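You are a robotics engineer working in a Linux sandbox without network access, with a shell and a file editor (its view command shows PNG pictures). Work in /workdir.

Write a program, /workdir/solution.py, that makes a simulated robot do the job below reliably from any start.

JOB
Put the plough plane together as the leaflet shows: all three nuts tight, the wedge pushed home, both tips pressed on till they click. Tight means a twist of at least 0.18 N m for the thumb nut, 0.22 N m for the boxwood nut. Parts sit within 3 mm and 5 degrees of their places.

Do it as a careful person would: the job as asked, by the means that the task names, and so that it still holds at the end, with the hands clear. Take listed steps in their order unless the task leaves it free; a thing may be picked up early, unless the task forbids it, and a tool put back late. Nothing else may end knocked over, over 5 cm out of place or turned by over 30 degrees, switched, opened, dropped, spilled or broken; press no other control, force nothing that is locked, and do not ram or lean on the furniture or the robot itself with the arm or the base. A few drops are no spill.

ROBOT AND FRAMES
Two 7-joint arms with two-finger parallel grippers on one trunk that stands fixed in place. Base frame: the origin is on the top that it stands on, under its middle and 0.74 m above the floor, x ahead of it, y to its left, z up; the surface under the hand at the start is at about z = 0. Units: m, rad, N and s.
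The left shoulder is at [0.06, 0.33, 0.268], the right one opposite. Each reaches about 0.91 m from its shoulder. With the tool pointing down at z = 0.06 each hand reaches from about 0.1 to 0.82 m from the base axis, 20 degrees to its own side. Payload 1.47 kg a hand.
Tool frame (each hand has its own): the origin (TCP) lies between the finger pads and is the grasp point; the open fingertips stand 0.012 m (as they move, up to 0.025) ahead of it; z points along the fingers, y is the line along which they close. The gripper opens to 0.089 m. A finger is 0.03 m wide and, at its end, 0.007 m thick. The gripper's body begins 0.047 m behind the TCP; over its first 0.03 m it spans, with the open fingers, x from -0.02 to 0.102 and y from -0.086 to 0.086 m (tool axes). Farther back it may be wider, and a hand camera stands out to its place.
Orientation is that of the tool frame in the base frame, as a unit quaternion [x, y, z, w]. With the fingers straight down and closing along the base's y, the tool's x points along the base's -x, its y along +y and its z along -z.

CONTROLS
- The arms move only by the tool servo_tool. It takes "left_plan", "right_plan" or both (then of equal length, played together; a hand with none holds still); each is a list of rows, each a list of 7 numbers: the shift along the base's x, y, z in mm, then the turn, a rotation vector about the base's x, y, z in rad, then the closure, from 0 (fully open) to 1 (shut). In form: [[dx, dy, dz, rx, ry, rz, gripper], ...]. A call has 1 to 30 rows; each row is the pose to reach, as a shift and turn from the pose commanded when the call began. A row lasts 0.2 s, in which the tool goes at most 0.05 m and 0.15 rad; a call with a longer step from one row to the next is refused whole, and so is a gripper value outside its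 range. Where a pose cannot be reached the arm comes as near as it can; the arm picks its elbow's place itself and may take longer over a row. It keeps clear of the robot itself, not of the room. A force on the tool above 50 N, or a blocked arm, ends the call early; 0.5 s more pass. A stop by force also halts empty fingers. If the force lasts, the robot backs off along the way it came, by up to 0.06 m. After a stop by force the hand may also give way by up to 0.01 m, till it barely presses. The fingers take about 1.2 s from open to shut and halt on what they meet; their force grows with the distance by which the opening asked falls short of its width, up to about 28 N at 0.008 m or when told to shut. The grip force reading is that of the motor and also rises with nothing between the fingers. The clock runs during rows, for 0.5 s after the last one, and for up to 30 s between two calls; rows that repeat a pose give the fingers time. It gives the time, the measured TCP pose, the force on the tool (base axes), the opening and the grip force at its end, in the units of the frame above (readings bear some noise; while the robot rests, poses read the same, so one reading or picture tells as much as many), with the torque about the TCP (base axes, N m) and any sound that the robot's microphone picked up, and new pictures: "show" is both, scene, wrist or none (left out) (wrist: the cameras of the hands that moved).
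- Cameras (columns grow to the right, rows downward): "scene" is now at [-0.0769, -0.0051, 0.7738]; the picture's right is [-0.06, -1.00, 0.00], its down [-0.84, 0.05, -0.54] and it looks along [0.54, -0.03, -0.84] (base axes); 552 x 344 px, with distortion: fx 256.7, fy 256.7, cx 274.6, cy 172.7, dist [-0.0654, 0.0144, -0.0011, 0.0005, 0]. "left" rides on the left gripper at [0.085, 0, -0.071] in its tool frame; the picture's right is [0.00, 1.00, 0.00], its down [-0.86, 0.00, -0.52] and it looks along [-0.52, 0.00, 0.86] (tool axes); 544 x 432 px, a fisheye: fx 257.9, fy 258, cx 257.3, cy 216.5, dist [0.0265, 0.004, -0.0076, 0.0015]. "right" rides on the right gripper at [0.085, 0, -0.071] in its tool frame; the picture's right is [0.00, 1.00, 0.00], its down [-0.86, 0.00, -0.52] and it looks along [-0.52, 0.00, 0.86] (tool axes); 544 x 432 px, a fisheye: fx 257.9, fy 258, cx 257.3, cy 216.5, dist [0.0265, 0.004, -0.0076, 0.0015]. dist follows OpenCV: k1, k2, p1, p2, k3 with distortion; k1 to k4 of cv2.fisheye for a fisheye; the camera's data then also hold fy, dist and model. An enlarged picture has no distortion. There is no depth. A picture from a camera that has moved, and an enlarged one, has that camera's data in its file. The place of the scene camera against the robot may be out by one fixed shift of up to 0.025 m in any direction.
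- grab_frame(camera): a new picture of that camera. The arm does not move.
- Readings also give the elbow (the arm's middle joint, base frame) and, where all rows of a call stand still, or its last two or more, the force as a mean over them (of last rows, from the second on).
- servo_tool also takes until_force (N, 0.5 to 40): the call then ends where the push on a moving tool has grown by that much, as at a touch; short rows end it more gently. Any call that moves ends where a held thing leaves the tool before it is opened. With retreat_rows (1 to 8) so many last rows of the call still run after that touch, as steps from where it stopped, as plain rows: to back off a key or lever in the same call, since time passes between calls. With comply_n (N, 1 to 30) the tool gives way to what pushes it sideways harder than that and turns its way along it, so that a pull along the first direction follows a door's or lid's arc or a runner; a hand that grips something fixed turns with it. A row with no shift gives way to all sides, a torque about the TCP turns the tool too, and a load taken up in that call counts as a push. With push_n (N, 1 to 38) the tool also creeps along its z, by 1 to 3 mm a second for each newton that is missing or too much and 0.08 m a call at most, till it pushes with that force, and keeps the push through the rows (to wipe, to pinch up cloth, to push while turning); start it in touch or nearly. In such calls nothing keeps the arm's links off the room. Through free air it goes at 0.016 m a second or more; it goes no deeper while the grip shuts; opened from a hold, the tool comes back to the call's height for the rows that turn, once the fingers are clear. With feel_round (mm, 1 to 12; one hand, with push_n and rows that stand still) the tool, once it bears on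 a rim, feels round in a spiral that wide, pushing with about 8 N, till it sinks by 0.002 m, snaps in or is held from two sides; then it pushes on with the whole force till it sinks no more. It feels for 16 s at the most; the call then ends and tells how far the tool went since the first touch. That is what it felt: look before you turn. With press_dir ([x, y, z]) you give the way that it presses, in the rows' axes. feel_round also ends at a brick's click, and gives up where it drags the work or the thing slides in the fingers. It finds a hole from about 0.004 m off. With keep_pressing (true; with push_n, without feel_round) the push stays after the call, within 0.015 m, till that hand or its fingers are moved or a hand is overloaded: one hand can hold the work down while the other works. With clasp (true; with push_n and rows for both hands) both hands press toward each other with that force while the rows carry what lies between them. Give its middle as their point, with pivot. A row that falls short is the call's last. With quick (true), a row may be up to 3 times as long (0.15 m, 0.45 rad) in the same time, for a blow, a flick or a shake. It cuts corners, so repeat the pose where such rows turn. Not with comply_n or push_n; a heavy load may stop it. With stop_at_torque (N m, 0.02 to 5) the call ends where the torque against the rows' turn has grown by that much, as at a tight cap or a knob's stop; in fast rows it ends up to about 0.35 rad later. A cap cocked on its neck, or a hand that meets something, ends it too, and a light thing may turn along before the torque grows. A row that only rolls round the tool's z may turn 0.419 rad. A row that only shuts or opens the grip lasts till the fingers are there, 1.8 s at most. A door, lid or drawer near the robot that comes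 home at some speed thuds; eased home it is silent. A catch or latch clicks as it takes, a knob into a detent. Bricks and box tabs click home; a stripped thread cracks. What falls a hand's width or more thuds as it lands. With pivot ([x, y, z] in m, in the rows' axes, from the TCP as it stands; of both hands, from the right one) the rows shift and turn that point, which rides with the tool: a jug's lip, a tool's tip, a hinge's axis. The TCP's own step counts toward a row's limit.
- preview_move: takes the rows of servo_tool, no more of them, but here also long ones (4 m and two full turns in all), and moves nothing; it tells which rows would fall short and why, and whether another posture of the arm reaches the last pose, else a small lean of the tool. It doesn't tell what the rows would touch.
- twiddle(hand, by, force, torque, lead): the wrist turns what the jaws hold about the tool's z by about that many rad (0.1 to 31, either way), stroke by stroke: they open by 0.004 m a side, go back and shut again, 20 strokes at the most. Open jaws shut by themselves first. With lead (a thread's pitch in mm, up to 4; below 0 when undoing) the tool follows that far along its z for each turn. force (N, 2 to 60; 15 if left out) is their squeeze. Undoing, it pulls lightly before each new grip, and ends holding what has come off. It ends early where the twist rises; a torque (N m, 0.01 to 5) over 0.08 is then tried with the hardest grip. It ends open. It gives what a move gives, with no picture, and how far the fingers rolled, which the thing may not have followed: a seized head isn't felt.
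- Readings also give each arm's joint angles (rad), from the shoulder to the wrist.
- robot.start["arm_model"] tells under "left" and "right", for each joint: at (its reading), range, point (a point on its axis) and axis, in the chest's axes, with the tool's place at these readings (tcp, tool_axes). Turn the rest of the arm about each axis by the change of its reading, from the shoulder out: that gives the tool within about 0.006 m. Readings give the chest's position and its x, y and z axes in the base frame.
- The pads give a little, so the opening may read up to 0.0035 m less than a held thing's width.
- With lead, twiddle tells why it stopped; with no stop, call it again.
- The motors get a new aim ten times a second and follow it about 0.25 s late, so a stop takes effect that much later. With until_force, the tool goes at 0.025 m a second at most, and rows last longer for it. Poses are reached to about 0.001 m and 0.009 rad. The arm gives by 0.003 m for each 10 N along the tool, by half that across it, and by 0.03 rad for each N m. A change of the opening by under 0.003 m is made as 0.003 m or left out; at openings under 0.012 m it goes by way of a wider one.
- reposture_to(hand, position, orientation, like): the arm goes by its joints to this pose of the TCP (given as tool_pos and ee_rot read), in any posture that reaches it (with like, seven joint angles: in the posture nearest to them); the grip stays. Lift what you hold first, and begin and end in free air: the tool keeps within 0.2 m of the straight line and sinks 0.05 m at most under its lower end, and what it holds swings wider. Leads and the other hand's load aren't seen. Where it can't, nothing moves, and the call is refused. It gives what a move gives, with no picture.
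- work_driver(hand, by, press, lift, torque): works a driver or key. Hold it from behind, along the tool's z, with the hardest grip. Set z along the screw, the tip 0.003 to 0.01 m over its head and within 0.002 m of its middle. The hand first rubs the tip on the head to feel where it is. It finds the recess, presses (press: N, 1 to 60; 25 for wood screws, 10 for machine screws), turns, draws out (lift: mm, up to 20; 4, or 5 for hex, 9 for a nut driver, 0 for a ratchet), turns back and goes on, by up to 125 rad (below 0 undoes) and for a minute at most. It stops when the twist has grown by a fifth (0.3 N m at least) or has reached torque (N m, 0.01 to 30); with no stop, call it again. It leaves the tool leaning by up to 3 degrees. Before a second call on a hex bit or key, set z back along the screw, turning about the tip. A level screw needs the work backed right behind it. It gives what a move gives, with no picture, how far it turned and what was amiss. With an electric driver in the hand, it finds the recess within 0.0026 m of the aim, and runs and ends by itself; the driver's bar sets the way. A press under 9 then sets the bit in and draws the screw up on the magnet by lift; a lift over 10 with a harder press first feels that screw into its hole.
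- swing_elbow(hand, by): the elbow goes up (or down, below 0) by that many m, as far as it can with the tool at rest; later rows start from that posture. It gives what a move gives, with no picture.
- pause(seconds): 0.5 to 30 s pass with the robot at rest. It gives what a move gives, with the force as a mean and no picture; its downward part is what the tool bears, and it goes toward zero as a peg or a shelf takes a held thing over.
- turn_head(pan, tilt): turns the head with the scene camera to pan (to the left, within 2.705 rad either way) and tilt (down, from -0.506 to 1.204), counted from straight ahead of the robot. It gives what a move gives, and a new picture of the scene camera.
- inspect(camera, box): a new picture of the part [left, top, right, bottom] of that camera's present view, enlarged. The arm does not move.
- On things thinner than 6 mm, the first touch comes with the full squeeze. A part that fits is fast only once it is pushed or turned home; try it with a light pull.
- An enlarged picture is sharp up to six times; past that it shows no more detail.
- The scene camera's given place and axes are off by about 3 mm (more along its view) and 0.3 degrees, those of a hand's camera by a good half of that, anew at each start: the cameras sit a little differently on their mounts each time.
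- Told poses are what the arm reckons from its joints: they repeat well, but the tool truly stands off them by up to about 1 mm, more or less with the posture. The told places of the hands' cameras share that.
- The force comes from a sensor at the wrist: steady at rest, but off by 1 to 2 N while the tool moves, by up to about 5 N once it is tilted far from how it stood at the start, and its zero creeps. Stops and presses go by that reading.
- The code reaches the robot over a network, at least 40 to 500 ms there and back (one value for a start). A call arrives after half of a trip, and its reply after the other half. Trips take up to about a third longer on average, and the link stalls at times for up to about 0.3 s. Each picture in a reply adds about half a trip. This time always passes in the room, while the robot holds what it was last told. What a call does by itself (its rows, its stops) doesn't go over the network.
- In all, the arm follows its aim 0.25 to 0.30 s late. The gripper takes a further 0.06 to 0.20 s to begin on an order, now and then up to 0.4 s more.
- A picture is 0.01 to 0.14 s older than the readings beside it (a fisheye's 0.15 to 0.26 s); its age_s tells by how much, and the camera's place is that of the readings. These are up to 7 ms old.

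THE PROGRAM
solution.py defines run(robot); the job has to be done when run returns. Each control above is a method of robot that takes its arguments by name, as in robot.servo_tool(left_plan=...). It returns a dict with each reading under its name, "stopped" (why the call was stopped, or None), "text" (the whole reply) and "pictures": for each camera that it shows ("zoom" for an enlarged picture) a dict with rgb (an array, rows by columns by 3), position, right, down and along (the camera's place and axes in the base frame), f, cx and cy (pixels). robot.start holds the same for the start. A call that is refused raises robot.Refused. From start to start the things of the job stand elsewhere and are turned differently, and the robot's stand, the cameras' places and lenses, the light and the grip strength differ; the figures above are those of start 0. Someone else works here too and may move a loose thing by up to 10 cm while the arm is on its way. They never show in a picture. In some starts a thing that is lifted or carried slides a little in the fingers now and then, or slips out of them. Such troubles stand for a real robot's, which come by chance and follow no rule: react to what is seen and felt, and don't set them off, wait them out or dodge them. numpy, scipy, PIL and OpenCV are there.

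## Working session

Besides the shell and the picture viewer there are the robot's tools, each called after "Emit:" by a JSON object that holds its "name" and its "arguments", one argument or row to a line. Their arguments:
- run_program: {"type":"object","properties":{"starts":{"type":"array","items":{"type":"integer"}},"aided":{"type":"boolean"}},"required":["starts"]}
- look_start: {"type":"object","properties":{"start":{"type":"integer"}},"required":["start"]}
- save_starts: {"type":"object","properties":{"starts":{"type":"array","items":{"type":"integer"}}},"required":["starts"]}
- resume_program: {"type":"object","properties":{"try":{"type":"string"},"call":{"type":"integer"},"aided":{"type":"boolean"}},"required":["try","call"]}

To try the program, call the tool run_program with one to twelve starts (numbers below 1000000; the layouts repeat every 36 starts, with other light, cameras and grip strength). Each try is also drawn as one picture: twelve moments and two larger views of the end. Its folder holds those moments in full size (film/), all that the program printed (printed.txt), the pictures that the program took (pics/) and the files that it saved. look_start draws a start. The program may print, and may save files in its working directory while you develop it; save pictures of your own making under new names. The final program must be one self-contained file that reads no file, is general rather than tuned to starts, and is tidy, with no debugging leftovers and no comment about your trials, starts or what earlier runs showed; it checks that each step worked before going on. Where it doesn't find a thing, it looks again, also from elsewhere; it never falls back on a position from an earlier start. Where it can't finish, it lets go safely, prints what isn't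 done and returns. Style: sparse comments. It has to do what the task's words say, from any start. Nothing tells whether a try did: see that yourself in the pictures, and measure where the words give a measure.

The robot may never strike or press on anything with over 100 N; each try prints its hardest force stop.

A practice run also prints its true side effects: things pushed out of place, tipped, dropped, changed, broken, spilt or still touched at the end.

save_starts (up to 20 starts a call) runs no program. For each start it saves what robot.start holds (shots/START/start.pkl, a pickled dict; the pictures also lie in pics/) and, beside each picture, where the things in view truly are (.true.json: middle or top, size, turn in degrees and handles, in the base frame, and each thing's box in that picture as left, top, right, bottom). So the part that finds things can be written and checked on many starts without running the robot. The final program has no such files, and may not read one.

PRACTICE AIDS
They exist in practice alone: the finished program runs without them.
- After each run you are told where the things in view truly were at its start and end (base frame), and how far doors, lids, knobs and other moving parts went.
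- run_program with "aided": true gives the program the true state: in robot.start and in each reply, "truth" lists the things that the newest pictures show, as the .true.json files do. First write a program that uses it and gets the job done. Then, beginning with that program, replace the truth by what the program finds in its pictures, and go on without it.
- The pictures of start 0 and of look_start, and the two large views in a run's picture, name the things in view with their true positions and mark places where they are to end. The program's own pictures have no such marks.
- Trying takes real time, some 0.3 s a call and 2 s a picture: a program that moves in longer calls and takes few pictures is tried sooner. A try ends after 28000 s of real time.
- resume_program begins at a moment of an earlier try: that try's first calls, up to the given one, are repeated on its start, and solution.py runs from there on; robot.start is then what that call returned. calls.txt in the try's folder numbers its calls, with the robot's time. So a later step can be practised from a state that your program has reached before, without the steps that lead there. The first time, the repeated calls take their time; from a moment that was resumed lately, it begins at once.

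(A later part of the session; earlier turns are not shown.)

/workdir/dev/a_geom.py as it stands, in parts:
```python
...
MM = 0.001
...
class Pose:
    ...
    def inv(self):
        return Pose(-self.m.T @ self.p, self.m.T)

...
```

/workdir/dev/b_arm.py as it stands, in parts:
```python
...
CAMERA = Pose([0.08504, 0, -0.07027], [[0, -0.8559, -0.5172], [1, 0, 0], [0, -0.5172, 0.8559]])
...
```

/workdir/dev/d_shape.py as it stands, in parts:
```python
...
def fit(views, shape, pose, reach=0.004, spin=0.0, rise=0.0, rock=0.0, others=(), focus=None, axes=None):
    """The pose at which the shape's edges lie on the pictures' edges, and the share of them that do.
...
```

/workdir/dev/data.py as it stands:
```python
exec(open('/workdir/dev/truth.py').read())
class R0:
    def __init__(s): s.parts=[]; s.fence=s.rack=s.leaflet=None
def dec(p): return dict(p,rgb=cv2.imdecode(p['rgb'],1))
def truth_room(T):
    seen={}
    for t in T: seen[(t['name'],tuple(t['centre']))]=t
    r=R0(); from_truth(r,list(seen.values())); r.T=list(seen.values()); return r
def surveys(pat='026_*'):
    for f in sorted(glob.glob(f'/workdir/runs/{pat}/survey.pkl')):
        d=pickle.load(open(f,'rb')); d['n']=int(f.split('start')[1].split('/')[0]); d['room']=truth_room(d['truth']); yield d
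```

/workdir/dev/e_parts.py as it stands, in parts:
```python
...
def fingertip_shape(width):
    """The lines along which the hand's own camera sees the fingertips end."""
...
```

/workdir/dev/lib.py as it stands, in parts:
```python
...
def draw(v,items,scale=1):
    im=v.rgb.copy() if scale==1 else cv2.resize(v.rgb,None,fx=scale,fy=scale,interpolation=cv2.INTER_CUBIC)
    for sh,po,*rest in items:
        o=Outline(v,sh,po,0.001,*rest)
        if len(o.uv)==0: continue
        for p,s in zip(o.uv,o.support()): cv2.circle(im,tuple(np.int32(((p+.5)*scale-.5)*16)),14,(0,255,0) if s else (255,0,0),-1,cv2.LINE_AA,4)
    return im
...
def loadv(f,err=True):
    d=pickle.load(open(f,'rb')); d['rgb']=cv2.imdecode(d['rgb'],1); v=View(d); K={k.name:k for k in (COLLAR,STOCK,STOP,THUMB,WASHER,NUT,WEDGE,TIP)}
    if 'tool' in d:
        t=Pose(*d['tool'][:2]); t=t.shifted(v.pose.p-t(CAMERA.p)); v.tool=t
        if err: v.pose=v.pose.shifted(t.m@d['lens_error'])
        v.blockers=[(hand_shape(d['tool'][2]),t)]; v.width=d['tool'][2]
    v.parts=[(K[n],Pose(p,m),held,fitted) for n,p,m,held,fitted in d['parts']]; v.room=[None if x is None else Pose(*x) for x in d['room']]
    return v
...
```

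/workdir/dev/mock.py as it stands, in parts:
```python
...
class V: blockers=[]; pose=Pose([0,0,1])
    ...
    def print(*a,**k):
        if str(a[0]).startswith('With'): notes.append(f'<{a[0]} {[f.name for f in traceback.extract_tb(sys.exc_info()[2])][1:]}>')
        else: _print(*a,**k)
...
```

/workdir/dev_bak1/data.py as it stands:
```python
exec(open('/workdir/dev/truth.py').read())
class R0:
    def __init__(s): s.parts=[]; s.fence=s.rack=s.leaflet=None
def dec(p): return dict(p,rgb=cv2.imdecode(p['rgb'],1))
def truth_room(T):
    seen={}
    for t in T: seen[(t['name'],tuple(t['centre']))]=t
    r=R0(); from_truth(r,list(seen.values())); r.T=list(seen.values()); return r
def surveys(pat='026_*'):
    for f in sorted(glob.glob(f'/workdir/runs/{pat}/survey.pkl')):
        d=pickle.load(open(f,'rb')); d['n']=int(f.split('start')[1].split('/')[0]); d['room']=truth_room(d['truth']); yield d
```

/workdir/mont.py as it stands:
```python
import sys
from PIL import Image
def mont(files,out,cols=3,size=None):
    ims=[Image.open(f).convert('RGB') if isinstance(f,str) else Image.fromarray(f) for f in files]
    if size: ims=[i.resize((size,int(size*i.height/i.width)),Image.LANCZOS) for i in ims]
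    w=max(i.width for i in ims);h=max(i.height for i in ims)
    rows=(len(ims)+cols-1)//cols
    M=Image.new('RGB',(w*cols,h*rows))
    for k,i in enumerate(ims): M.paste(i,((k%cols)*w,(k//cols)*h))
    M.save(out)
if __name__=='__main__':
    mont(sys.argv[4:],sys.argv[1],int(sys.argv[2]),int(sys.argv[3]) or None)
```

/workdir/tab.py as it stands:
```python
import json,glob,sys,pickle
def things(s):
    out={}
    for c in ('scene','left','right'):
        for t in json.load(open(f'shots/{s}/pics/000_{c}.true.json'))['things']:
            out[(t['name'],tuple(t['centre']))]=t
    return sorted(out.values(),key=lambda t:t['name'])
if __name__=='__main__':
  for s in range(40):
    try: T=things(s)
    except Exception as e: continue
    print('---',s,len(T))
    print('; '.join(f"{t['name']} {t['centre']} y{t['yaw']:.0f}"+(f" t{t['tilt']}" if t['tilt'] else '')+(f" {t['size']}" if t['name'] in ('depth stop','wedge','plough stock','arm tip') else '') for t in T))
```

```bash
cd /workdir && sed -n 255,292p dev/h_job.py; cat dev/b_arm.py dev/dbg.py dev/truth.py build.py dev/lib.py dev/ed.py; cat /tmp/scan.py; cat lg2.sh
```

```text
            places = [flat(spot, origin.yaw + turn) for turn in (0, .5, -.5, 1, -1, 1.5, -1.5, 2.2, -2.2)]
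            points = np.array([x(outline) for x in places])
            free = (room.near_things(points, table=False).min(1) > 0.028) & (room.far_things(points).min(1) > 0.05)
            places = [x for x, ok in zip(places, free) if ok]
            if not places or any(norm(spot - x.p) < 0.05 for _, x in found):
                continue
            costs = rate(rig, h, [x * grasp.tool for x in places], grasp.width + SLACK) + 0.03 * np.arange(len(places))
            found += [(0.4 * costs[i] + worth(Part(kind, places[i])), places[i]) for i in np.argsort(costs)[:2] if costs[i] < np.inf]
            if len(found) > 15 or any(cost < 0.8 for cost, _ in found):
                break
        places = [x for _, x in sorted(found, key=lambda pair: pair[0])]
        while places:
            place = places.pop(self.go(h, [((x * grasp.tool).shifted(0.025 * UP), [x * grasp.tool]) for x in places]))
            goal = place * grasp.tool
            rig.move(h, goal.shifted(-0.001 * UP), 0.004, until_force=4)
            if (rig.pose(h).p - goal.p)[2] < 0.005:
                self.let_go().pose = place
                rig.move(h, backed(goal))
                return
        raise Failed(f"there is no free spot for the {kind.name}")


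# ---------------------------------------------------------------- the job

class Seat:
    """Where a part belongs in the fence's frame, from where it gets there, and how it is begun and finished."""

    def __init__(self, kind, place, depth, begin, finish, yaw=0.0, way=UP):
        self.kind, self.pose, self.depth, self.way = kind, flat(place, yaw), depth, way
        self.begin, self.finish = begin, finish
        self.on_stock = kind in (STOP, THUMB, WEDGE)
        self.part = self.place = self.sweep = self.hub = None
        self.tries = 0


class Thread:
    def __init__(self, run, pitch, snug, tight):
        self.run, self.pitch, self.snug, self.tight = run, pitch, snug, tight


# ---------------------------------------------------------------- the robot's body and the room

OPEN = 0.089
CAMERA = Pose([0.08504, 0, -0.07027], [[0, -0.8559, -0.5172], [1, 0, 0], [0, -0.5172, 0.8559]])


def finger_reach(width):
    """How far the fingertips stand ahead of the TCP at this opening."""
    side = 0.0355 - (OPEN - width) / 2
    return np.sqrt(0.055 ** 2 - side ** 2) - 0.030


def hand_balls(width):
    """The gripper as rows of x, y, z, radius in the tool frame."""
    tip, half = finger_reach(width), width / 2
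    groups = [(grid([-.012, -.004, .004, .012], [-half - .0035, half + .0035], tip - vec(.003, .010, .019, .03)), .0038),
              (grid([-.0045, .0045], [-half - .009, half + .009], tip - vec(.017, .027)), .0052),
              (grid([-.008, .008], [-half - .011, half + .011], tip - vec(.042, .052)), .0095),
              (grid([0], [-half - .022, half + .022], [tip - .062]), .020),
              (grid([-.012, .012], [-.024, 0, .024], [-.061]), .014),
              (grid([0], [-.04, .04], [-.08]), .026),
              (grid([0], [-.02, .02], [-.085, -.12]), .038),
              (grid([-.045, .05], [0], [-.095]), .022),
              (grid([.087], [0], [-.082]), .024)]
    return np.vstack([np.c_[p, np.full(len(p), r)] for p, r in groups])


class Arm:
    """Kinematics of one arm, for many postures at once."""

    def __init__(self, model, chest, side):
        self.at = np.array(model["at"])
        self.low, self.high = np.array(model["range"]).T
        self.points = np.array(model["point"]) + chest
        self.axes = unit(model["axis"])
        self.cross = np.array([np.cross(a, np.eye(3)).T for a in self.axes])
        self.tool = Pose(np.array(model["tcp"]) + chest, Rotation.from_matrix(np.array(model["tool_axes"]).T).as_matrix())
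        self.side = side
        self.shoulder, top, elbow, wrist, flange = self.points[[1, 2, 3, 4, 6]]
        out = self.axes * side
        upper = unit(top - self.shoulder)
        fore = self.axes[4] * np.sign(self.axes[4] @ (wrist - elbow))
        knee = wrist - fore * (fore @ (wrist - elbow))
        z = self.tool.m[:, 2]
        s = self.shoulder
        balls = [(0, s - .22 * UP, .07), (0, s - .14 * UP, .055), (0, s - .07 * UP, .06), (1, s, .062),
                 (2, s - .08 * out[1], .06), (2, s - .05 * out[1] + .09 * upper, .06), (2, s + .17 * upper, .052),
                 (3, s + .22 * upper + .03 * out[3], .052), (3, elbow + .075 * out[3], .055), (4, elbow, .055),
                 (4, knee, .055), (4, knee + .07 * fore, .05), (4, knee + .14 * fore, .048),
                 (5, knee + .2 * fore + .015 * out[5], .046), (5, knee + .27 * fore + .045 * out[5], .04),
                 (5, wrist + .04 * out[5], .048), (6, wrist, .048), (6, flange - .10 * z, .052),
                 (6, flange - .05 * z, .045), (6, flange, .043)]
        self.links = [b[0] for b in balls]
        self.centres = np.array([b[1] for b in balls])
        self.radii = np.array([b[2] for b in balls])

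    def frames(self, q):
        a = np.atleast_2d(q) - self.at
        k = self.cross
        turns = np.eye(3) + np.sin(a)[..., None, None] * k + (1 - np.cos(a))[..., None, None] * (k @ k)
        shifts = self.points - np.einsum("njab,jb->nja", turns, self.points)
        m, t = [np.tile(np.eye(3), (len(a), 1, 1))], [np.zeros((len(a), 3))]
        for j in range(7):
            t.append(t[-1] + np.einsum("nab,nb->na", m[-1], shifts[:, j]))
            m.append(m[-1] @ turns[:, j])
        return np.stack(m, 1), np.stack(t, 1)

    def forward(self, q):
        m, t = self.frames(q)
        return m[:, 7] @ self.tool.p + t[:, 7], m[:, 7] @ self.tool.m

    def solve(self, q, p, m, steps=25, hold=()):
        """Least-change inverse kinematics, as the servo does it; the joints in `hold` stay."""
        q = np.array(np.atleast_2d(q), float)
        for step in range(steps + 1):
            fm, ft = self.frames(q)
            here = fm[:, 7] @ self.tool.p + ft[:, 7]
            turn = Rotation.from_matrix(m @ (fm[:, 7] @ self.tool.m).transpose(0, 2, 1)).as_rotvec()
            miss = np.c_[p - here, 0.3 * turn]
            if step == steps or norm(miss).max() < 2e-4:
                return q, norm(miss)
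            axes = np.einsum("njab,jb->nja", fm[:, :7], self.axes)
            origins = np.einsum("njab,jb->nja", fm[:, :7], self.points) + ft[:, :7]
            jac = np.concatenate([np.cross(axes, here[:, None] - origins), 0.3 * axes], 2)
            jac[:, list(hold)] = 0
            dq = (jac @ np.linalg.solve(jac.transpose(0, 2, 1) @ jac + 1e-4 * np.eye(6), miss[..., None]))[..., 0]
            q += dq / np.maximum(1, np.abs(dq).max(1, keepdims=True) / 0.4)

    def postures(self, poses, swivel=0.0):
        """Elbow-up postures for these poses, and which of them are sound."""
        p, m = np.array([x.p for x in poses]), np.array([x.m for x in poses])
        d = p - 0.2 * m[:, :, 2] - self.shoulder
        bearing = np.arctan2(d[:, 1], d[:, 0])
        q = np.tile(vec(0, 0.2, 0, 2.0, 0, 1.0, 0), (len(p), 1))
        q[:, 0] = -self.side * bearing - 0.8 * swivel
        q[:, 2] = swivel
        q[:, 6] = -self.side * wrap(bearing - np.arctan2(m[:, 1, 0] + m[:, 0, 1], m[:, 0, 0] - m[:, 1, 1]))
        q, miss = self.solve(q, p, m, hold=[2])
        q[:, 6] = wrap(q[:, 6])
        return q, (miss < 1e-3) & self.within(q)

    def within(self, q):
        return ((q > self.low + 0.06) & (q < self.high - 0.06)).all(-1) & (q[..., 3] > 0.62)

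    def balls(self, q):
        m, t = self.frames(q)
        return np.einsum("nkab,kb->nka", m[:, self.links], self.centres) + t[:, self.links]


def box_distance(points, pose, low, high):
    d = pose.inv()(points)
    d = np.maximum(np.array(low) - d, d - np.array(high))
    return norm(np.maximum(d, 0)) + np.minimum(d.max(-1), 0)


def rod_distance(points, a, b, radius):
    a, b = np.array(a, float), np.array(b, float)
    t = np.clip((points - a) @ (b - a) / ((b - a) @ (b - a)), 0, 1)
    return norm(points - a - t[..., None] * (b - a)) - radius


def drum_distance(points, centre, radius, height):
    d = points - centre
    d = np.stack([norm(d[..., :2]) - radius, d[..., 2] - height], -1)
    return norm(np.maximum(d, 0)) + np.minimum(d.max(-1), 0)

import pickle as _pk, time as _tm, os as _os, json as _js
from PIL import Image as _Im
np.set_printoptions(precision=2, suppress=True, linewidth=200, floatmode='fixed')
_LOG=open('log.txt','w')
_SEEN=[]; _N=[0]; _T0=_tm.time()
def log(*a):
    print(*[round(x,2) if isinstance(x,float) else x for x in a],file=_LOG); _LOG.flush()
_SKIP=('left_','right_','chest','head pan','time_s','left joints allow','right joints allow')
def debug_call(rig,name,args,reply):
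    _N[0]+=1; rig.truth=reply.get('truth') or getattr(rig,'truth',[])
    if _N[0]==1: _SEEN.extend((t['name'],vec(*t['centre'])) for t in rig.robot.start.get('truth') or [])
    for t in reply.get('truth') or []:
        c=vec(*t['centre'])
        if not any(n==t['name'] and norm(c-p)<.004 for n,p in _SEEN):
            _SEEN.append((t['name'],c))
            if c[2]<.03 or t['tilt']>10: log('    TRUTH new',t['name'],c/MM,'yaw',t['yaw'],'tilt',t['tilt'])
    if name=='inspect': return
    h=args.get('hand') or args.get('camera') or ('left' if 'left_plan' in args else 'right')
    a={k:(len(v) if k.endswith('plan') else np.round(v,3).tolist() if isinstance(v,list) else v) for k,v in args.items() if k not in('hand','orientation','position')}
    extra=[l for l in reply['text'].split('\n') if not l.startswith(_SKIP)]
    s=''
    if h in HANDS and h+'_tool_pos' in reply:
        s=f"p{reply[h+'_tool_pos']} F{reply[h+'_force']} T{reply[h+'_ft_torque']} w{reply[h+'_grip_width']} g{reply[h+'_finger_force']}"
    log(f"  #{_N[0]} t{reply.get('time_s')} r{_tm.time()-_T0:.0f} {name[:5]} {' '.join(f'{k}={v}' for k,v in a.items())} {s}".replace(', ',','),*extra)
def keep(name,obj):
    _pk.dump(obj,open(name+'.pkl','wb'))
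def show(name,rgb):
    _Im.fromarray(rgb).save(name+'.png')
def debug_picture(rig,camera,picture):
    d=dict(picture); d['camera']=camera; d['truth']=getattr(rig,'truth',[])
    if camera in HANDS:
        x=rig.reading(camera); d['tool']=(x.p,x.m,rig.width(camera)); d['lens_error']=rig.lens_error[camera]
    r=rig.room; d['parts']=[(p.kind.name,p.pose.p,p.pose.m,p.held,p.fitted) for p in r.parts]
    d['room']=[None if x is None else (x.p,x.m) for x in (r.fence,r.rack,r.leaflet)]
    d['rgb']=cv2.imencode('.png',d['rgb'])[1]
    keep(f'v{_N[0]:03d}',d)
def overlay(v,name,items):
    im=v.rgb.copy()
    for sh,po,*rest in items:
        o=Outline(v,sh,po,0.001,*rest)
        if len(o.uv)==0: continue
        for p,s in zip(o.uv,o.support()): cv2.circle(im,tuple(np.int32(p*16)),14,(0,255,0) if s else (255,0,0),-1,cv2.LINE_AA,4)
    _Im.fromarray(im).save(f'o{_N[0]:03d}_{name}.jpg',quality=90)
def note(*a): pass
def where():
    import traceback,sys
    return [f'{f.name}:{f.lineno}' for f in traceback.extract_tb(sys.exc_info()[2])][1:]
def truth_note(rig,kind,pose):
    T=[t for t in getattr(rig,'truth',[]) if kind.name in t['name']]
    if not T: return ''
    t=min(T,key=lambda t:norm(vec(*t['centre'])-pose(kind.middle)))
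    return f"[{kind.name[:5]} truth-seen {pose.m.T@(vec(*t['centre'])-pose(kind.middle))/MM if not kind.round else (vec(*t['centre'])-pose(kind.middle))/MM} tilt {t['tilt']}]"
_K={k.name:k for k in (COLLAR,STOCK,STOP,THUMB,WASHER,NUT,WEDGE,TIP)}
_RES=[None]
if RESUME: Job.find_fence=lambda s:None; _search=Job.search; Job.search=lambda s,*a,**k:_search(s,*a,**k) if a or k else None
def checkpoint(job,i):
    rig,room=job.rig,job.room; P=lambda x:None if x is None else (x.p,x.m); Q=lambda x:None if x is None else Pose(*x)
    if RESUME and _RES[0] is None:
        d=_pk.load(open(RESUME,'rb')); _RES[0]=d['i']; _N[0]=d['n']
        room.parts=[]
        for n,p,m,f in d['parts']: room.parts.append(Part(_K[n],Pose(p,m))); room.parts[-1].fitted=f
        room.fence,room.rack,room.leaflet=[Q(x) for x in d['room']]
        for s,(k,pl) in zip(job.seats,d['seats']): s.part=None if k is None else room.parts[k]; s.place=Q(pl)
        job.parked,job.calibrated,rig.lens_error,rig.closure,job.hand,rig.resting=d['misc']
        rig.lens={}
        for n,(shape,p,m,f,c,model,dist) in d['lens'].items():
            rig.lens[n]=View(dict(rgb=np.zeros(shape,np.uint8),position=p,right=m[:,0],down=m[:,1],along=m[:,2],f=f[0],fy=f[1],cx=c[0],cy=c[1],model=model,dist=dist))
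    if _RES[0] is not None and i<_RES[0]: return True
    if ONLY and i not in ONLY: return True
    if STOP_AT is not None and i>STOP_AT: return True
    keep(f'ck{i}',dict(i=i,n=_N[0],parts=[(p.kind.name,p.pose.p,p.pose.m,p.fitted) for p in room.parts],room=[P(x) for x in (room.fence,room.rack,room.leaflet)],
        seats=[(None if s.part is None else room.parts.index(s.part),P(s.place)) for s in job.seats],lens={n:(v.rgb.shape,v.told.p,v.told.m,v.f,v.centre,v.model,v.dist) for n,v in rig.lens.items()},misc=(job.parked,job.calibrated,rig.lens_error,rig.closure,job.hand,rig.resting)))
    log('checkpoint',i,'after call',_N[0])
    if STOP_AT is not None and i>=STOP_AT: return True
    return False
def dump(job,name,**more):
    rig,r=job.rig,job.room
    keep(f'{name}{_N[0]}',dict(state={k:v for k,v in rig.state.items() if k!='pictures'},parts=[(p.kind.name,p.pose.p,p.pose.m,p.held,p.fitted) for p in r.parts],
        room=[None if x is None else (x.p,x.m) for x in (r.fence,r.rack,r.leaflet)],load=rig.load,**more))
def from_truth(room,things):
    names={'spacer collar':COLLAR,'plough stock':STOCK,'depth stop':STOP,'thumb nut':THUMB,'brass washer':WASHER,'boxwood nut':NUT,'wedge':WEDGE,'arm tip':TIP}
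    for t in things:
        yaw=np.radians(t['yaw']); c=vec(*t['centre'])
        if t['name']=='plough fence':
            room.fence=flat([c[0],c[1],0],yaw)*Pose([0,-0.021,0]); room.rack=room.fence*Pose([0.195,-0.07,0])
        elif t['name']=='leaflet': room.leaflet=flat([c[0],c[1],0],yaw)*Pose([0,-0.0965,0])
        elif t['name'] in names:
            k=names[t['name']]; p=flat(c,yaw+np.pi*(k is WEDGE))*Pose(-k.middle)
            if p.p[2]<0.002: p.p[2]=0
            room.parts.append(Part(k,p))
"""python3 build.py [final] [resume=path] [stop=i]"""
import sys,os,re
a=dict(x.split('=') if '=' in x else (x,1) for x in sys.argv[1:])
P=[p for p in('a_geom','b_arm','d_shape','e_parts','c_rig','f_find','g_plan','h_job') if os.path.exists(f'dev/{p}.py')]
src=''.join(open(f'dev/{p}.py').read() for p in P)
if 'final' in a:
    src=''.join(l for l in src.splitlines(True) if '#DBG' not in l)
else:
    src+=f"\nRESUME={os.path.abspath(a['resume']) if 'resume' in a else None!r}\nSTOP_AT={a.get('stop')}\nONLY=[{a.get('only','')}]\n"+open('dev/dbg.py').read()+open('dev/truth.py').read()
    if 'resume' in a:
        import pickle; print('resume at call',pickle.load(open(a['resume'],'rb'))['n'])
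    if 'extra' in a: src+=open(a['extra']).read()
compile(src,'solution.py','exec'); open('solution.py','w').write(src)
import sys,pickle,time,glob,json; sys.path.insert(0,'/workdir')
for f in PIECES if 'PIECES' in globals() else ('a_geom','b_arm','d_shape','e_parts'): exec(compile(''.join(l if '#DBG' not in l or f=='f_find' else '\n' for l in open(f'/workdir/dev/{f}.py')),f'/workdir/dev/{f}.py','exec'))
from mont import mont
np.set_printoptions(precision=2,suppress=True,linewidth=200)
def draw(v,items,scale=1):
    im=v.rgb.copy() if scale==1 else cv2.resize(v.rgb,None,fx=scale,fy=scale,interpolation=cv2.INTER_CUBIC)
    for sh,po,*rest in items:
        o=Outline(v,sh,po,0.001,*rest)
        if len(o.uv)==0: continue
        for p,s in zip(o.uv,o.support()): cv2.circle(im,tuple(np.int32(((p+.5)*scale-.5)*16)),14,(0,255,0) if s else (255,0,0),-1,cv2.LINE_AA,4)
    return im
def start(s): return pickle.load(open(f'/workdir/shots/{s}/start.pkl','rb'))
def tool(st,h): return Pose(st[h+'_tool_pos'],Rotation.from_quat(st[h+'_ee_rot']).as_matrix())
def loadv(f,err=True):
    d=pickle.load(open(f,'rb')); d['rgb']=cv2.imdecode(d['rgb'],1); v=View(d); K={k.name:k for k in (COLLAR,STOCK,STOP,THUMB,WASHER,NUT,WEDGE,TIP)}
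    if 'tool' in d:
        t=Pose(*d['tool'][:2]); t=t.shifted(v.pose.p-t(CAMERA.p)); v.tool=t
        if err: v.pose=v.pose.shifted(t.m@d['lens_error'])
        v.blockers=[(hand_shape(d['tool'][2]),t)]; v.width=d['tool'][2]
    v.parts=[(K[n],Pose(p,m),held,fitted) for n,p,m,held,fitted in d['parts']]; v.room=[None if x is None else Pose(*x) for x in d['room']]
    return v
def note(*a): pass
def sub(f,a,b,n=1):
    f='/workdir/dev/'+f+'.py'; s=open(f).read(); assert s.count(a)>=1,(f,a); assert n==0 or s.count(a)==n,(f,a,s.count(a)); open(f,'w').write(s.replace(a,b))
def func(f,name,new):
    """replace a def (method or function) by name"""
    import re
    f='/workdir/dev/'+f+'.py'; s=open(f).read()
    m=list(re.finditer(r'^( *)def '+name+r'\(',s,re.M)); assert len(m)==1,(name,len(m)); m=m[0]; ind=len(m.group(1))
    rest=s[m.end():]; e=re.search(r'\n+(?= {0,%d}[^ \n])'%ind,rest); end=m.end()+(e.start() if e else len(rest.rstrip('\n')))
    open(f,'w').write(s[:m.start()]+new.strip('\n')+s[end:])

_feel=Job.feel_in
def feel_in(self,seat,goal,inside,force,size):
    rig,h,way=self.rig,self.hand,self.room.fence.m@seat.way
    if seat.kind is WEDGE and not seat.tries:
        out=[]
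        for dz in np.arange(-2.5,2.6,.5):
            aim=goal.shifted(UP*dz*MM)
            rig.move(h,aim.shifted(way*(seat.depth+.005)),.01)
            rig.move(h,aim.shifted(way*(seat.depth-inside)),.003,until_force=force)
            out.append((dz,(seat.depth-(rig.pose(h).p-goal.p)@way)/MM,(rig.reading(h).p-goal.p)[2]/MM))
            rig.move(h,aim.shifted(way*(seat.depth+.002)),.01)
        log('SCAN\n',np.array(out).T)
    return _feel(self,seat,goal,inside,force,size)
Job.feel_in=feel_in
#!/bin/bash
# compact log: lg2.sh run [from-call] [lines]
./lg.sh $1 | awk -v n=${2:-0} '/^  #/{c=substr($1,2)+0} c>=n' | sed 's/ r[0-9]* servo//; s/ T\[[^]]*\]//; s/stopped in row \([0-9]*\) ([a-z]* hand)/st\1/; s/until_force/uf/; s/ g[0-9.]*//; s/^  #/#/; s/  */ /g' | cut -c1-${C:-170} | head -${3:-40}
```

```bash
cd /workdir; ls runs | tail -20; cat dev/mock.py
```

```text
026_start46
026_start49
026_start53
026_start57
026_start60
026_start65
026_start71
026_start72
027_start73
027_start79
027_start85
027_start91
028_start101
028_start107
028_start108
028_start74
028_start81
028_start82
028_start89
028_start96
"""Kinematic dry run of the planner on saved layouts: python3 dev/mock.py [-v] [-jN] starts...   (-jN: jitter seed N)"""
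PIECES=('a_geom','b_arm','d_shape','e_parts','c_rig','f_find','g_plan','h_job')
exec(open('/workdir/dev/lib.py').read())
exec(open('/workdir/dev/data.py').read())
from tab import things
import traceback
VERB='-v' in sys.argv
JIT=[int(x[2:]) for x in sys.argv if x.startswith('-j')]
class Mock:
    class Refused(Exception): pass
    def __init__(s,n):
        s.start=start(n); s.st={k:v for k,v in s.start.items() if k!='pictures'}; s.t=0; s.n=0; s.worst=(1,None); s.notes=[]
    def set(s,h,q):
        p,m=s.job.rig.arms[h].forward(q); s.st[h+'_joint angles']=np.array(q).ravel(); s.st[h+'_tool_pos']=p[0]; s.st[h+'_ee_rot']=Rotation.from_matrix(m[0]).as_quat()
    def reply(s,**k): s.n+=1; return {**s.st,'stopped':None,'text':'heard',**k}
    def servo_tool(s,left_plan=None,right_plan=None,**o):
        stopped=None; fr=[f.name for f in traceback.extract_stack()]
        for h,plan in(('left',left_plan),('right',right_plan)):
            if plan is None: continue
            assert 1<=len(plan)<=30
            T=s.job.rig.pose(h); q=np.array(s.st[h+'_joint angles']); last=np.zeros(7); Q=[]
            if 'until_force' in o and fr[-5] in('press','drive_wedge','set_tip','start_nut'): plan=plan[:max(1,len(plan)//3)]; stopped='force'
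            for r in plan:
                r=np.array(r); assert norm(r[:3]-last[:3])<=50.01 and norm(rotvec(rot(r[3:6])@rot(last[3:6]).T))<=(0.42 if norm(r[:3]-last[:3])<.5 else 0.1501),(r,last,fr)
                s.t+=max(.2,norm(r[:3]-last[:3])/25 if 'until_force' in o else 0); last=r
                q,miss=s.job.rig.arms[h].solve(q,T.p+r[:3]*MM,(rot(r[3:6])@T.m)[None]); Q.append(q[0])
                if miss[0]>.002 or not ((q>s.job.rig.arms[h].low)&(q<s.job.rig.arms[h].high)).all(): s.notes.append(f'SHORT({fr[-5]})')
            c=s.job.rig.clearance(h,np.array(Q)).min()
            if c<s.worst[0] and s.n>3: s.worst=(round(c,3),s.step,h,fr[-5])
            s.set(h,q); w=OPEN*(1-r[6])
            f=sys._getframe()
            while f and not isinstance(f.f_locals.get('grasp'),Grasp): f=f.f_back
            if s.job.carried: w=max(w,s.job.grasp.width)
            elif r[6]>.99 and 'take' in fr and fr[-4]=='grip': w=f.f_locals['grasp'].width
            s.st[h+'_force']=[0,0,-5 if 'start_nut' in fr and len(plan)==4 and not o else 0]
            s.t+=.9+abs(w-s.st[h+'_grip_width'])*13; s.st[h+'_grip_width']=w
            if VERB: print('   servo',fr[-6:-3],h,len(plan),s.st[h+'_tool_pos'],q[0],round(c,3))
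        return s.reply(stopped=stopped)
    def reposture_to(s,hand,position,orientation,like):
        s.t+=4; s.set(hand,np.array(like)); s.jumps=getattr(s,'jumps',0)+1
        if VERB: print('   reposture',hand,np.array(like))
        return s.reply()
    def twiddle(s,**k): s.t+=12; return s.reply(stopped='rose to the torque')
class V: blockers=[]; pose=Pose([0,0,1])
def zoom(rig,*a): rig.robot.t+=.7; return V()
Rig.zoom=zoom
def fit(views,shape,pose,*a,**k): return pose,1.0
Job.lie_of=lambda s,part,view,pose:(pose,1.0)
def _gap(s,seat): seat.part.pose=seat.place; return -0.002
Job.gap=_gap
def why(rig,h,goal,then):
    arm,here,q0=rig.arms[h],rig.pose(h),rig.joints(h)
    print('  here',here.p,q0,'goal',goal.p,'yaw',round(heading(goal.m[:,0]),2),'tilt',round(goal.tilt,2),'now',rig.clearance(h,q0))
    sequel=[x for a,b in zip([goal,*then],then) for x in steps(a,b,0.03)]
    c=lambda q: None if q is None else round(float(rig.clearance(h,q).min()),3)
    for hs in(.05,.14,.22):
        start,end=rig.raised(h,here,hs),rig.raised(h,goal,hs); r=rig.climb(h,here,start); f=rig.climb(h,goal,end); first=r and rig.trace(h,q0,r); print('  ',hs,start.p,end.p,'rise',r and c(first),'fall',bool(f))
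        if first is None or not f: continue
        for sw in(0,.45,-.45,.9):
            q1,ok=arm.postures([end],sw)
            if ok[0]:
                sweep=np.linspace(first[-1],q1[0],60); print('     sw',sw,q1[0],'way',round(rig.way_clearance(h,*arm.forward(sweep)),3),'sweep',c(sweep),'fall',c(rig.trace(h,q1,f[::-1]+[goal]+sequel)))
_go=Job.go
def go(self,h,options):
    if '-w' in sys.argv and options and not any(self.rig.plan(h,*o) for o in options[:8]): why(self.rig,h,*options[0])
    return _go(self,h,options)
Job.go=go
_print=print
for n in [int(x) for x in sys.argv[1:] if x[0]!='-']:
    m=Mock(n); job=m.job=Job(m); T=things(n if n%36 else 36) ; T=things(n)+([{'name':'arm tip','centre':[.63,.105,.009],'yaw':0}] if n==0 else []); from_truth(job.room,T); t=time.time(); notes=m.notes
    if JIT:
        rng=np.random.default_rng(JIT[0]*100+n)
        for p in job.room.parts:
            if p.kind is WASHER or p.pose.p[2]>0: continue
            for k in range(20):
                x=flat(p.pose.p+level(rng.uniform(0,7))*rng.uniform(.03,.1),p.pose.yaw+rng.uniform(-.7,.7)); c=x(p.kind.corners)
                if job.room.near_things(c,p,False).min()>.008 and job.room.far_things(c).min()>.015 and min(norm(x.p-job.rig.arms[h].shoulder*[1,1,0]) for h in HANDS)>.17 and norm(x.p)<.88: p.pose=x; break
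    for h in HANDS: m.set(h,m.st[h+'_joint angles']); job.rig.aim[h]=job.rig.reading(h)
    f0=job.fetch
    job.fetch=lambda part,seat:(notes.append('F'),f0(part,seat))
    def print(*a,**k):
        if str(a[0]).startswith('With'): notes.append(f'<{a[0]} {[f.name for f in traceback.extract_tb(sys.exc_info()[2])][1:]}>')
        else: _print(*a,**k)
    try:
        m.step='park'; job.park(opposite(job.free_hand)); job.park(job.free_hand)
        for seat in job.seats:
            m.step=seat.kind.name
            if VERB: print(seat.kind.name)
            job.fill(seat); notes.append(job.grasp.hand[0]+(f'{job.grasp.stance[1]}' if job.grasp.stance[1] else '')+(f'/{seat.sweep:.1f}' if seat.sweep else '')+' ')
        m.step='end'; job.withdraw()
    except Failed as e: notes.append(f'FAIL {m.step}: {e}')
    _print(n,f't{m.t:.0f} n{m.n} j{getattr(m,"jumps",0)} cpu{time.time()-t:.0f}',m.worst,''.join(dict.fromkeys(notes) if 'FAIL' in notes[-1] else notes)[:700].replace('np.float64',''),flush=True)
```

```bash
cd /workdir && grep -H "calib" runs/02[78]_start*/log.txt; grep -n -B6 "calib" runs/028_start89/log.txt | cut -c1-200 | head -50; ls runs/028_start89 | head -40
```

```text
runs/027_start73/log.txt:calib left [-0.00 -1.42 -0.94] 0.97
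runs/027_start73/log.txt:calib right [-0.58 -0.00 -1.35] 1.0
runs/027_start79/log.txt:calib left [ 1.80  1.98 -2.42] 0.97
runs/027_start85/log.txt:calib left [-0.45  0.72 -1.96] 0.86
runs/027_start85/log.txt:calib right [ 0.99 -3.01 -0.22] 0.97
runs/027_start91/log.txt:calib left [-0.60  0.34 -1.68] 0.97
runs/027_start91/log.txt:calib right [-0.88  0.55  2.41] 0.99
runs/028_start101/log.txt:calib left [-0.45  1.76 -1.19] 0.99
runs/028_start101/log.txt:calib right [-1.06  1.01 -0.67] 0.99
runs/028_start107/log.txt:calib left [-0.10  0.40 -2.20] 0.95
runs/028_start107/log.txt:calib right [-1.55 -1.18 -1.34] 0.99
runs/028_start108/log.txt:calib right [ 1.18  0.61 -1.12] 0.97
runs/028_start108/log.txt:calib left [-1.34 -2.32  0.88] 0.96
runs/028_start74/log.txt:calib left [ 1.36  0.49 -3.31] 0.94
runs/028_start74/log.txt:calib right [-0.80 -1.80  1.17] 0.97
runs/028_start81/log.txt:calib right [-0.36 -2.22 -1.01] 0.97
runs/028_start81/log.txt:calib left [-0.07 -1.01  2.40] 0.95
runs/028_start82/log.txt:calib right [-0.66  2.23 -0.69] 0.97
runs/028_start82/log.txt:calib left [-0.26 -1.94  0.78] 0.94
runs/028_start89/log.txt:calib left [ 2.24 -0.69 -1.54] 0.96
runs/028_start89/log.txt:calib right [5.22 0.22 3.02] 0.55
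runs/028_start89/log.txt:calib right [5.46 0.30 2.46] 0.54
runs/028_start89/log.txt:calib right [ 5.40  0.23 -0.43] 0.55
runs/028_start89/log.txt:calib right [5.31 0.23 2.56] 0.55
runs/028_start89/log.txt:calib right [ 5.19 -0.07  2.05] 0.55
runs/028_start89/log.txt:calib right [5.27 0.09 0.74] 0.55
runs/028_start89/log.txt:calib right [5.15 0.12 1.63] 0.54
runs/028_start96/log.txt:calib right [-0.44  0.09 -3.79] 0.95
runs/028_start96/log.txt:calib left [-1.29  0.51 -0.10] 0.95
3-  #5 t11.6 r18 servo left_plan=5 p[0.3893,0.3294,0.4378] F[0.0,0.0,-0.1] T[0.01,0.01,0.0] w0.0888 g0.0
4-  #6 t17.1 r23 servo right_plan=22 p[0.3435,-0.4038,0.4168] F[-0.3,-0.3,-0.4] T[0.06,-0.04,0.0] w0.0888 g0.0
5-  #7 t19.9 r27 servo right_plan=9 p[0.3319,-0.5149,0.4379] F[-0.2,-0.1,0.0] T[0.03,-0.03,0.0] w0.0888 g0.1
6-leaflet [ 0.50  0.23 -0.00] 0.41
7-rack [ 0.70 -0.03 -0.00] 0.74
8-noticed brass washer [698.88 -34.04  17.00] 0.00; brass washer [754.16 -33.65  17.00] 0.00; stock [225.97 183.41   0.00] 0.84; wedge [492.55 168.36   0.00] 0.91; thumb nut [733.80 159.18  -0.00] 0.9
9:calib left [ 2.24 -0.69 -1.54] 0.96
10-  #18 t53.3 r123 servo left_plan=14 p[0.6716,0.0417,0.2006] F[0.1,-0.1,0.2] T[0.0,0.01,0.0] w0.0888 g0.0
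11-noticed brass washer [698.88 -34.04  17.00] 0.00; brass washer [754.16 -33.65  17.00] 0.00; stock [225.97 183.41   0.00] 0.84; wedge [492.55 168.36   0.00] 0.91; thumb nut [733.80 159.18  -0.00] 0.
12-checkpoint 0 after call 19
13-== pick spacer collar [0.32 0.02 0.00] [(np.float64(0.15), 'right', (0, 0)), (np.float64(0.15), 'right', (0, 0))]
14-  #20 t60.3 r134 servo left_plan=14 p[0.3888,0.3299,0.4383] F[0.3,0.0,-0.1] T[0.0,0.05,0.0] w0.0888 g0.0
15:calib right [5.22 0.22 3.02] 0.55
--
288-FAILED the arm tip is not on its seat ['press_tip:1832', 'gap:1639']
289-  #207 t461.8 r868 servo right_plan=7 p[0.4371,0.0338,0.2001] F[0.3,-0.5,0.0] T[0.05,0.05,0.01] w0.0395 g0.2
290-noticed brass washer [698.88 -34.04  17.00] 0.00; brass washer [754.16 -33.65  17.00] 0.00; thumb nut [733.80 159.18  -0.00] 0.95; boxwood nut [415.77 -92.50   0.00] 0.81; boxwood nut [506.31 -56.
291-  #209 t467.2 r875 servo right_plan=16 p[0.3314,-0.5154,0.438] F[0.1,-0.4,0.3] T[0.03,0.01,0.02] w0.0395 g0.0
292-noticed brass washer [698.88 -34.04  17.00] 0.00; brass washer [754.16 -33.65  17.00] 0.00; thumb nut [733.80 159.18  -0.00] 0.95; boxwood nut [415.77 -92.50   0.00] 0.81; boxwood nut [506.31 -56.
293-  #218 t476.2 r892 servo right_plan=1 p[0.3318,-0.515,0.438] F[0.1,-0.5,0.1] T[0.04,0.02,0.03] w0.0888 g0.0
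294:calib right [5.46 0.30 2.46] 0.54
295-  #221 t481.9 r901 servo right_plan=15 p[0.534,-0.0361,0.2002] F[-0.2,-0.1,-0.1] T[0.0,-0.04,0.01] w0.0888 g0.0
296-noticed brass washer [698.88 -34.04  17.00] 0.00; brass washer [754.16 -33.65  17.00] 0.00; thumb nut [733.80 159.18  -0.00] 0.95; boxwood nut [415.77 -92.50   0.00] 0.81; boxwood nut [506.31 -56.
297-  #223 t486.4 r908 servo right_plan=11 p[0.17,0.0013,0.2004] F[0.3,-0.4,0.1] T[0.04,0.05,0.0] w0.0888 g0.0
298-noticed brass washer [698.88 -34.04  17.00] 0.00; brass washer [754.16 -33.65  17.00] 0.00; thumb nut [733.80 159.18  -0.00] 0.95; boxwood nut [415.77 -92.50   0.00] 0.81; boxwood nut [506.31 -56.
299-  #225 t491.6 r915 servo right_plan=16 p[0.3313,-0.5158,0.4388] F[0.3,-0.4,0.3] T[0.03,0.06,-0.01] w0.0888 g0.0
300-noticed brass washer [698.88 -34.04  17.00] 0.00; brass washer [754.16 -33.65  17.00] 0.00; thumb nut [733.80 159.18  -0.00] 0.95; boxwood nut [415.77 -92.50   0.00] 0.81; boxwood nut [506.31 -56.
301:calib right [ 5.40  0.23 -0.43] 0.55
--
349-FAILED the arm tip is not on its seat ['press_tip:1832', 'gap:1639']
350-  #275 t576.7 r1052 servo right_plan=7 p[0.4385,0.0337,0.2002] F[0.3,-0.4,0.1] T[0.04,0.05,0.01] w0.0395 g0.0
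351-noticed brass washer [698.88 -34.04  17.00] 0.00; brass washer [747.52 -37.46  17.00] 0.00; thumb nut [733.80 159.18  -0.00] 0.95; boxwood nut [415.77 -92.50   0.00] 0.81; boxwood nut [506.31 -56.
352-  #277 t582.1 r1059 servo right_plan=16 p[0.3315,-0.5156,0.4385] F[0.3,-0.3,0.0] T[0.02,0.05,0.02] w0.0395 g0.0
353-noticed brass washer [698.88 -34.04  17.00] 0.00; brass washer [747.52 -37.46  17.00] 0.00; thumb nut [733.80 159.18  -0.00] 0.95; boxwood nut [415.77 -92.50   0.00] 0.81; boxwood nut [506.31 -56.
354-  #286 t590.7 r1074 servo right_plan=1 p[0.3316,-0.5152,0.4381] F[0.1,-0.3,-0.1] T[0.02,0.03,0.01] w0.0888 g0.1
355:calib right [5.31 0.23 2.56] 0.55
356-  #289 t596.4 r1082 servo right_plan=15 p[0.5338,-0.0362,0.1998] F[-0.2,-0.1,-0.2] T[-0.01,-0.03,0.01] w0.0888 g0.2
357-noticed brass washer [698.88 -34.04  17.00] 0.00; brass washer [747.52 -37.46  17.00] 0.00; thumb nut [733.80 159.18  -0.00] 0.95; boxwood nut [415.77 -92.50   0.00] 0.81; boxwood nut [506.31 -56.
358-  #291 t600.9 r1088 servo right_plan=11 p[0.1694,0.0012,0.1999] F[0.2,-0.7,-0.4] T[0.08,0.02,0.01] w0.0888 g0.0
359-noticed brass washer [698.88 -34.04  17.00] 0.00; brass washer [747.52 -37.46  17.00] 0.00; thumb nut [733.80 159.18  -0.00] 0.95; boxwood nut [415.77 -92.50   0.00] 0.81; boxwood nut [506.31 -56.
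360-  #293 t606.1 r1094 servo right_plan=16 p[0.3316,-0.5153,0.4384] F[0.4,-0.6,0.1] T[0.07,0.06,0.01] w0.0888 g0.1
361-noticed brass washer [698.88 -34.04  17.00] 0.00; brass washer [747.52 -37.46  17.00] 0.00; thumb nut [733.80 159.18  -0.00] 0.95; boxwood nut [415.77 -92.50   0.00] 0.81; boxwood nut [506.31 -56.
362:calib right [ 5.19 -0.07  2.05] 0.55
--
371-  #318 t642.0 r1151 servo right_plan=13 p[0.6435,0.0898,0.1993] F[0.0,-0.7,-0.5] T[0.07,-0.03,0.06] w0.0888 g0.1
372-noticed brass washer [698.88 -34.04  17.00] 0.00; brass washer [747.52 -37.46  17.00] 0.00; thumb nut [733.80 159.18  -0.00] 0.95; boxwood nut [415.77 -92.50   0.00] 0.81; boxwood nut [506.31 -56.
373-  #320 t645.9 r1156 servo right_plan=9 p[0.647,-0.1892,0.1994] F[0.1,-0.1,-0.5] T[0.0,0.0,0.02] w0.0888 g0.0
374-noticed brass washer [698.88 -34.04  17.00] 0.00; brass washer [747.52 -37.46  17.00] 0.00; thumb nut [733.80 159.18  -0.00] 0.95; boxwood nut [415.77 -92.50   0.00] 0.81; boxwood nut [506.31 -56.
375-  #322 t650.8 r1162 servo right_plan=14 p[0.3314,-0.5154,0.4387] F[0.3,-0.5,-0.2] T[0.04,0.04,0.01] w0.0888 g0.1
376-noticed brass washer [698.88 -34.04  17.00] 0.00; brass washer [747.52 -37.46  17.00] 0.00; thumb nut [733.80 159.18  -0.00] 0.95; boxwood nut [415.77 -92.50   0.00] 0.81; boxwood nut [506.31 -56.
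calls.txt
ck0.pkl
ck1.pkl
ck10.pkl
ck2.pkl
ck9.pkl
film
film.png
log.txt
o025_look.jpg
o030_bring.jpg
o037_gap.jpg
o039_look.jpg
o047_look.jpg
o051_bring.jpg
o057_gap.jpg
o060_gap.jpg
o066_gap.jpg
o069_gap.jpg
o075_gap.jpg
o080_look.jpg
o084_bring.jpg
o090_gap.jpg
o093_look.jpg
o097_bring.jpg
o103_gap.jpg
o107_look.jpg
o111_bring.jpg
o162_gap.jpg
o165_look.jpg
o169_bring.jpg
o174_gap.jpg
o177_gap.jpg
o180_gap.jpg
o183_gap.jpg
o188_look.jpg
o192_bring.jpg
o197_gap.jpg
o200_gap.jpg
o203_gap.jpg
```

```bash
cd /workdir && ls runs/028_start89/v0[012]*.pkl; cat > /tmp/cal.py <<'E'
PIECES=('a_geom','b_arm','d_shape','e_parts')
exec(open('/workdir/dev/lib.py').read())
def pairs(run):
    out=[]
    for f in sorted(glob.glob(run+'/v0[0-9][0-9].pkl')):
        d=pickle.load(open(f,'rb'))
        if 'tool' in d and d['tool'][2]>.088 and d['tool'][0][2]>.33: out.append((f,d['camera']))
    return [(a[0],b[0],a[1]) for a,b in zip(out,out[1:]) if a[1]==b[1] and int(b[0][-7:-4])==int(a[0][-7:-4])+1]
if __name__=='__main__':
    P=pairs('runs/028_start89'); print(P)
    ims=[]
    for a,b,h in P:
        V=[loadv(x,False) for x in (a,b)]; t=V[0].tool
        for v in V: v.blockers=[]
        seen,s=fit(V,fingertip_shape(.0888),t,.006,rise=.002,axes=t.m@CAMERA.m); print(h,-t.inv()(seen.p)/MM,s)
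        ims+=[draw(v,[(fingertip_shape(.0888),seen)]) for v in V]
    for i,im in enumerate(ims): cv2.imwrite(f'/tmp/c{i}.png',im[...,::-1])
E
python3 /tmp/cal.py && python3 mont.py /tmp/m.png 2 600 /tmp/c0.png /tmp/c1.png /tmp/c2.png /tmp/c3.png
```

```text
runs/028_start89/v001.pkl
runs/028_start89/v002.pkl
runs/028_start89/v003.pkl
runs/028_start89/v008.pkl
runs/028_start89/v009.pkl
runs/028_start89/v010.pkl
runs/028_start89/v011.pkl
runs/028_start89/v012.pkl
runs/028_start89/v013.pkl
runs/028_start89/v014.pkl
runs/028_start89/v015.pkl
runs/028_start89/v016.pkl
runs/028_start89/v017.pkl
runs/028_start89/v019.pkl
runs/028_start89/v021.pkl
runs/028_start89/v022.pkl
runs/028_start89/v025.pkl
runs/028_start89/v029.pkl
[('runs/028_start89/v016.pkl', 'runs/028_start89/v017.pkl', 'left'), ('runs/028_start89/v021.pkl', 'runs/028_start89/v022.pkl', 'right')]
left [ 2.24 -0.69 -1.54] 0.9605263157894737
right [5.22 0.22 3.02] 0.5460526315789473
```

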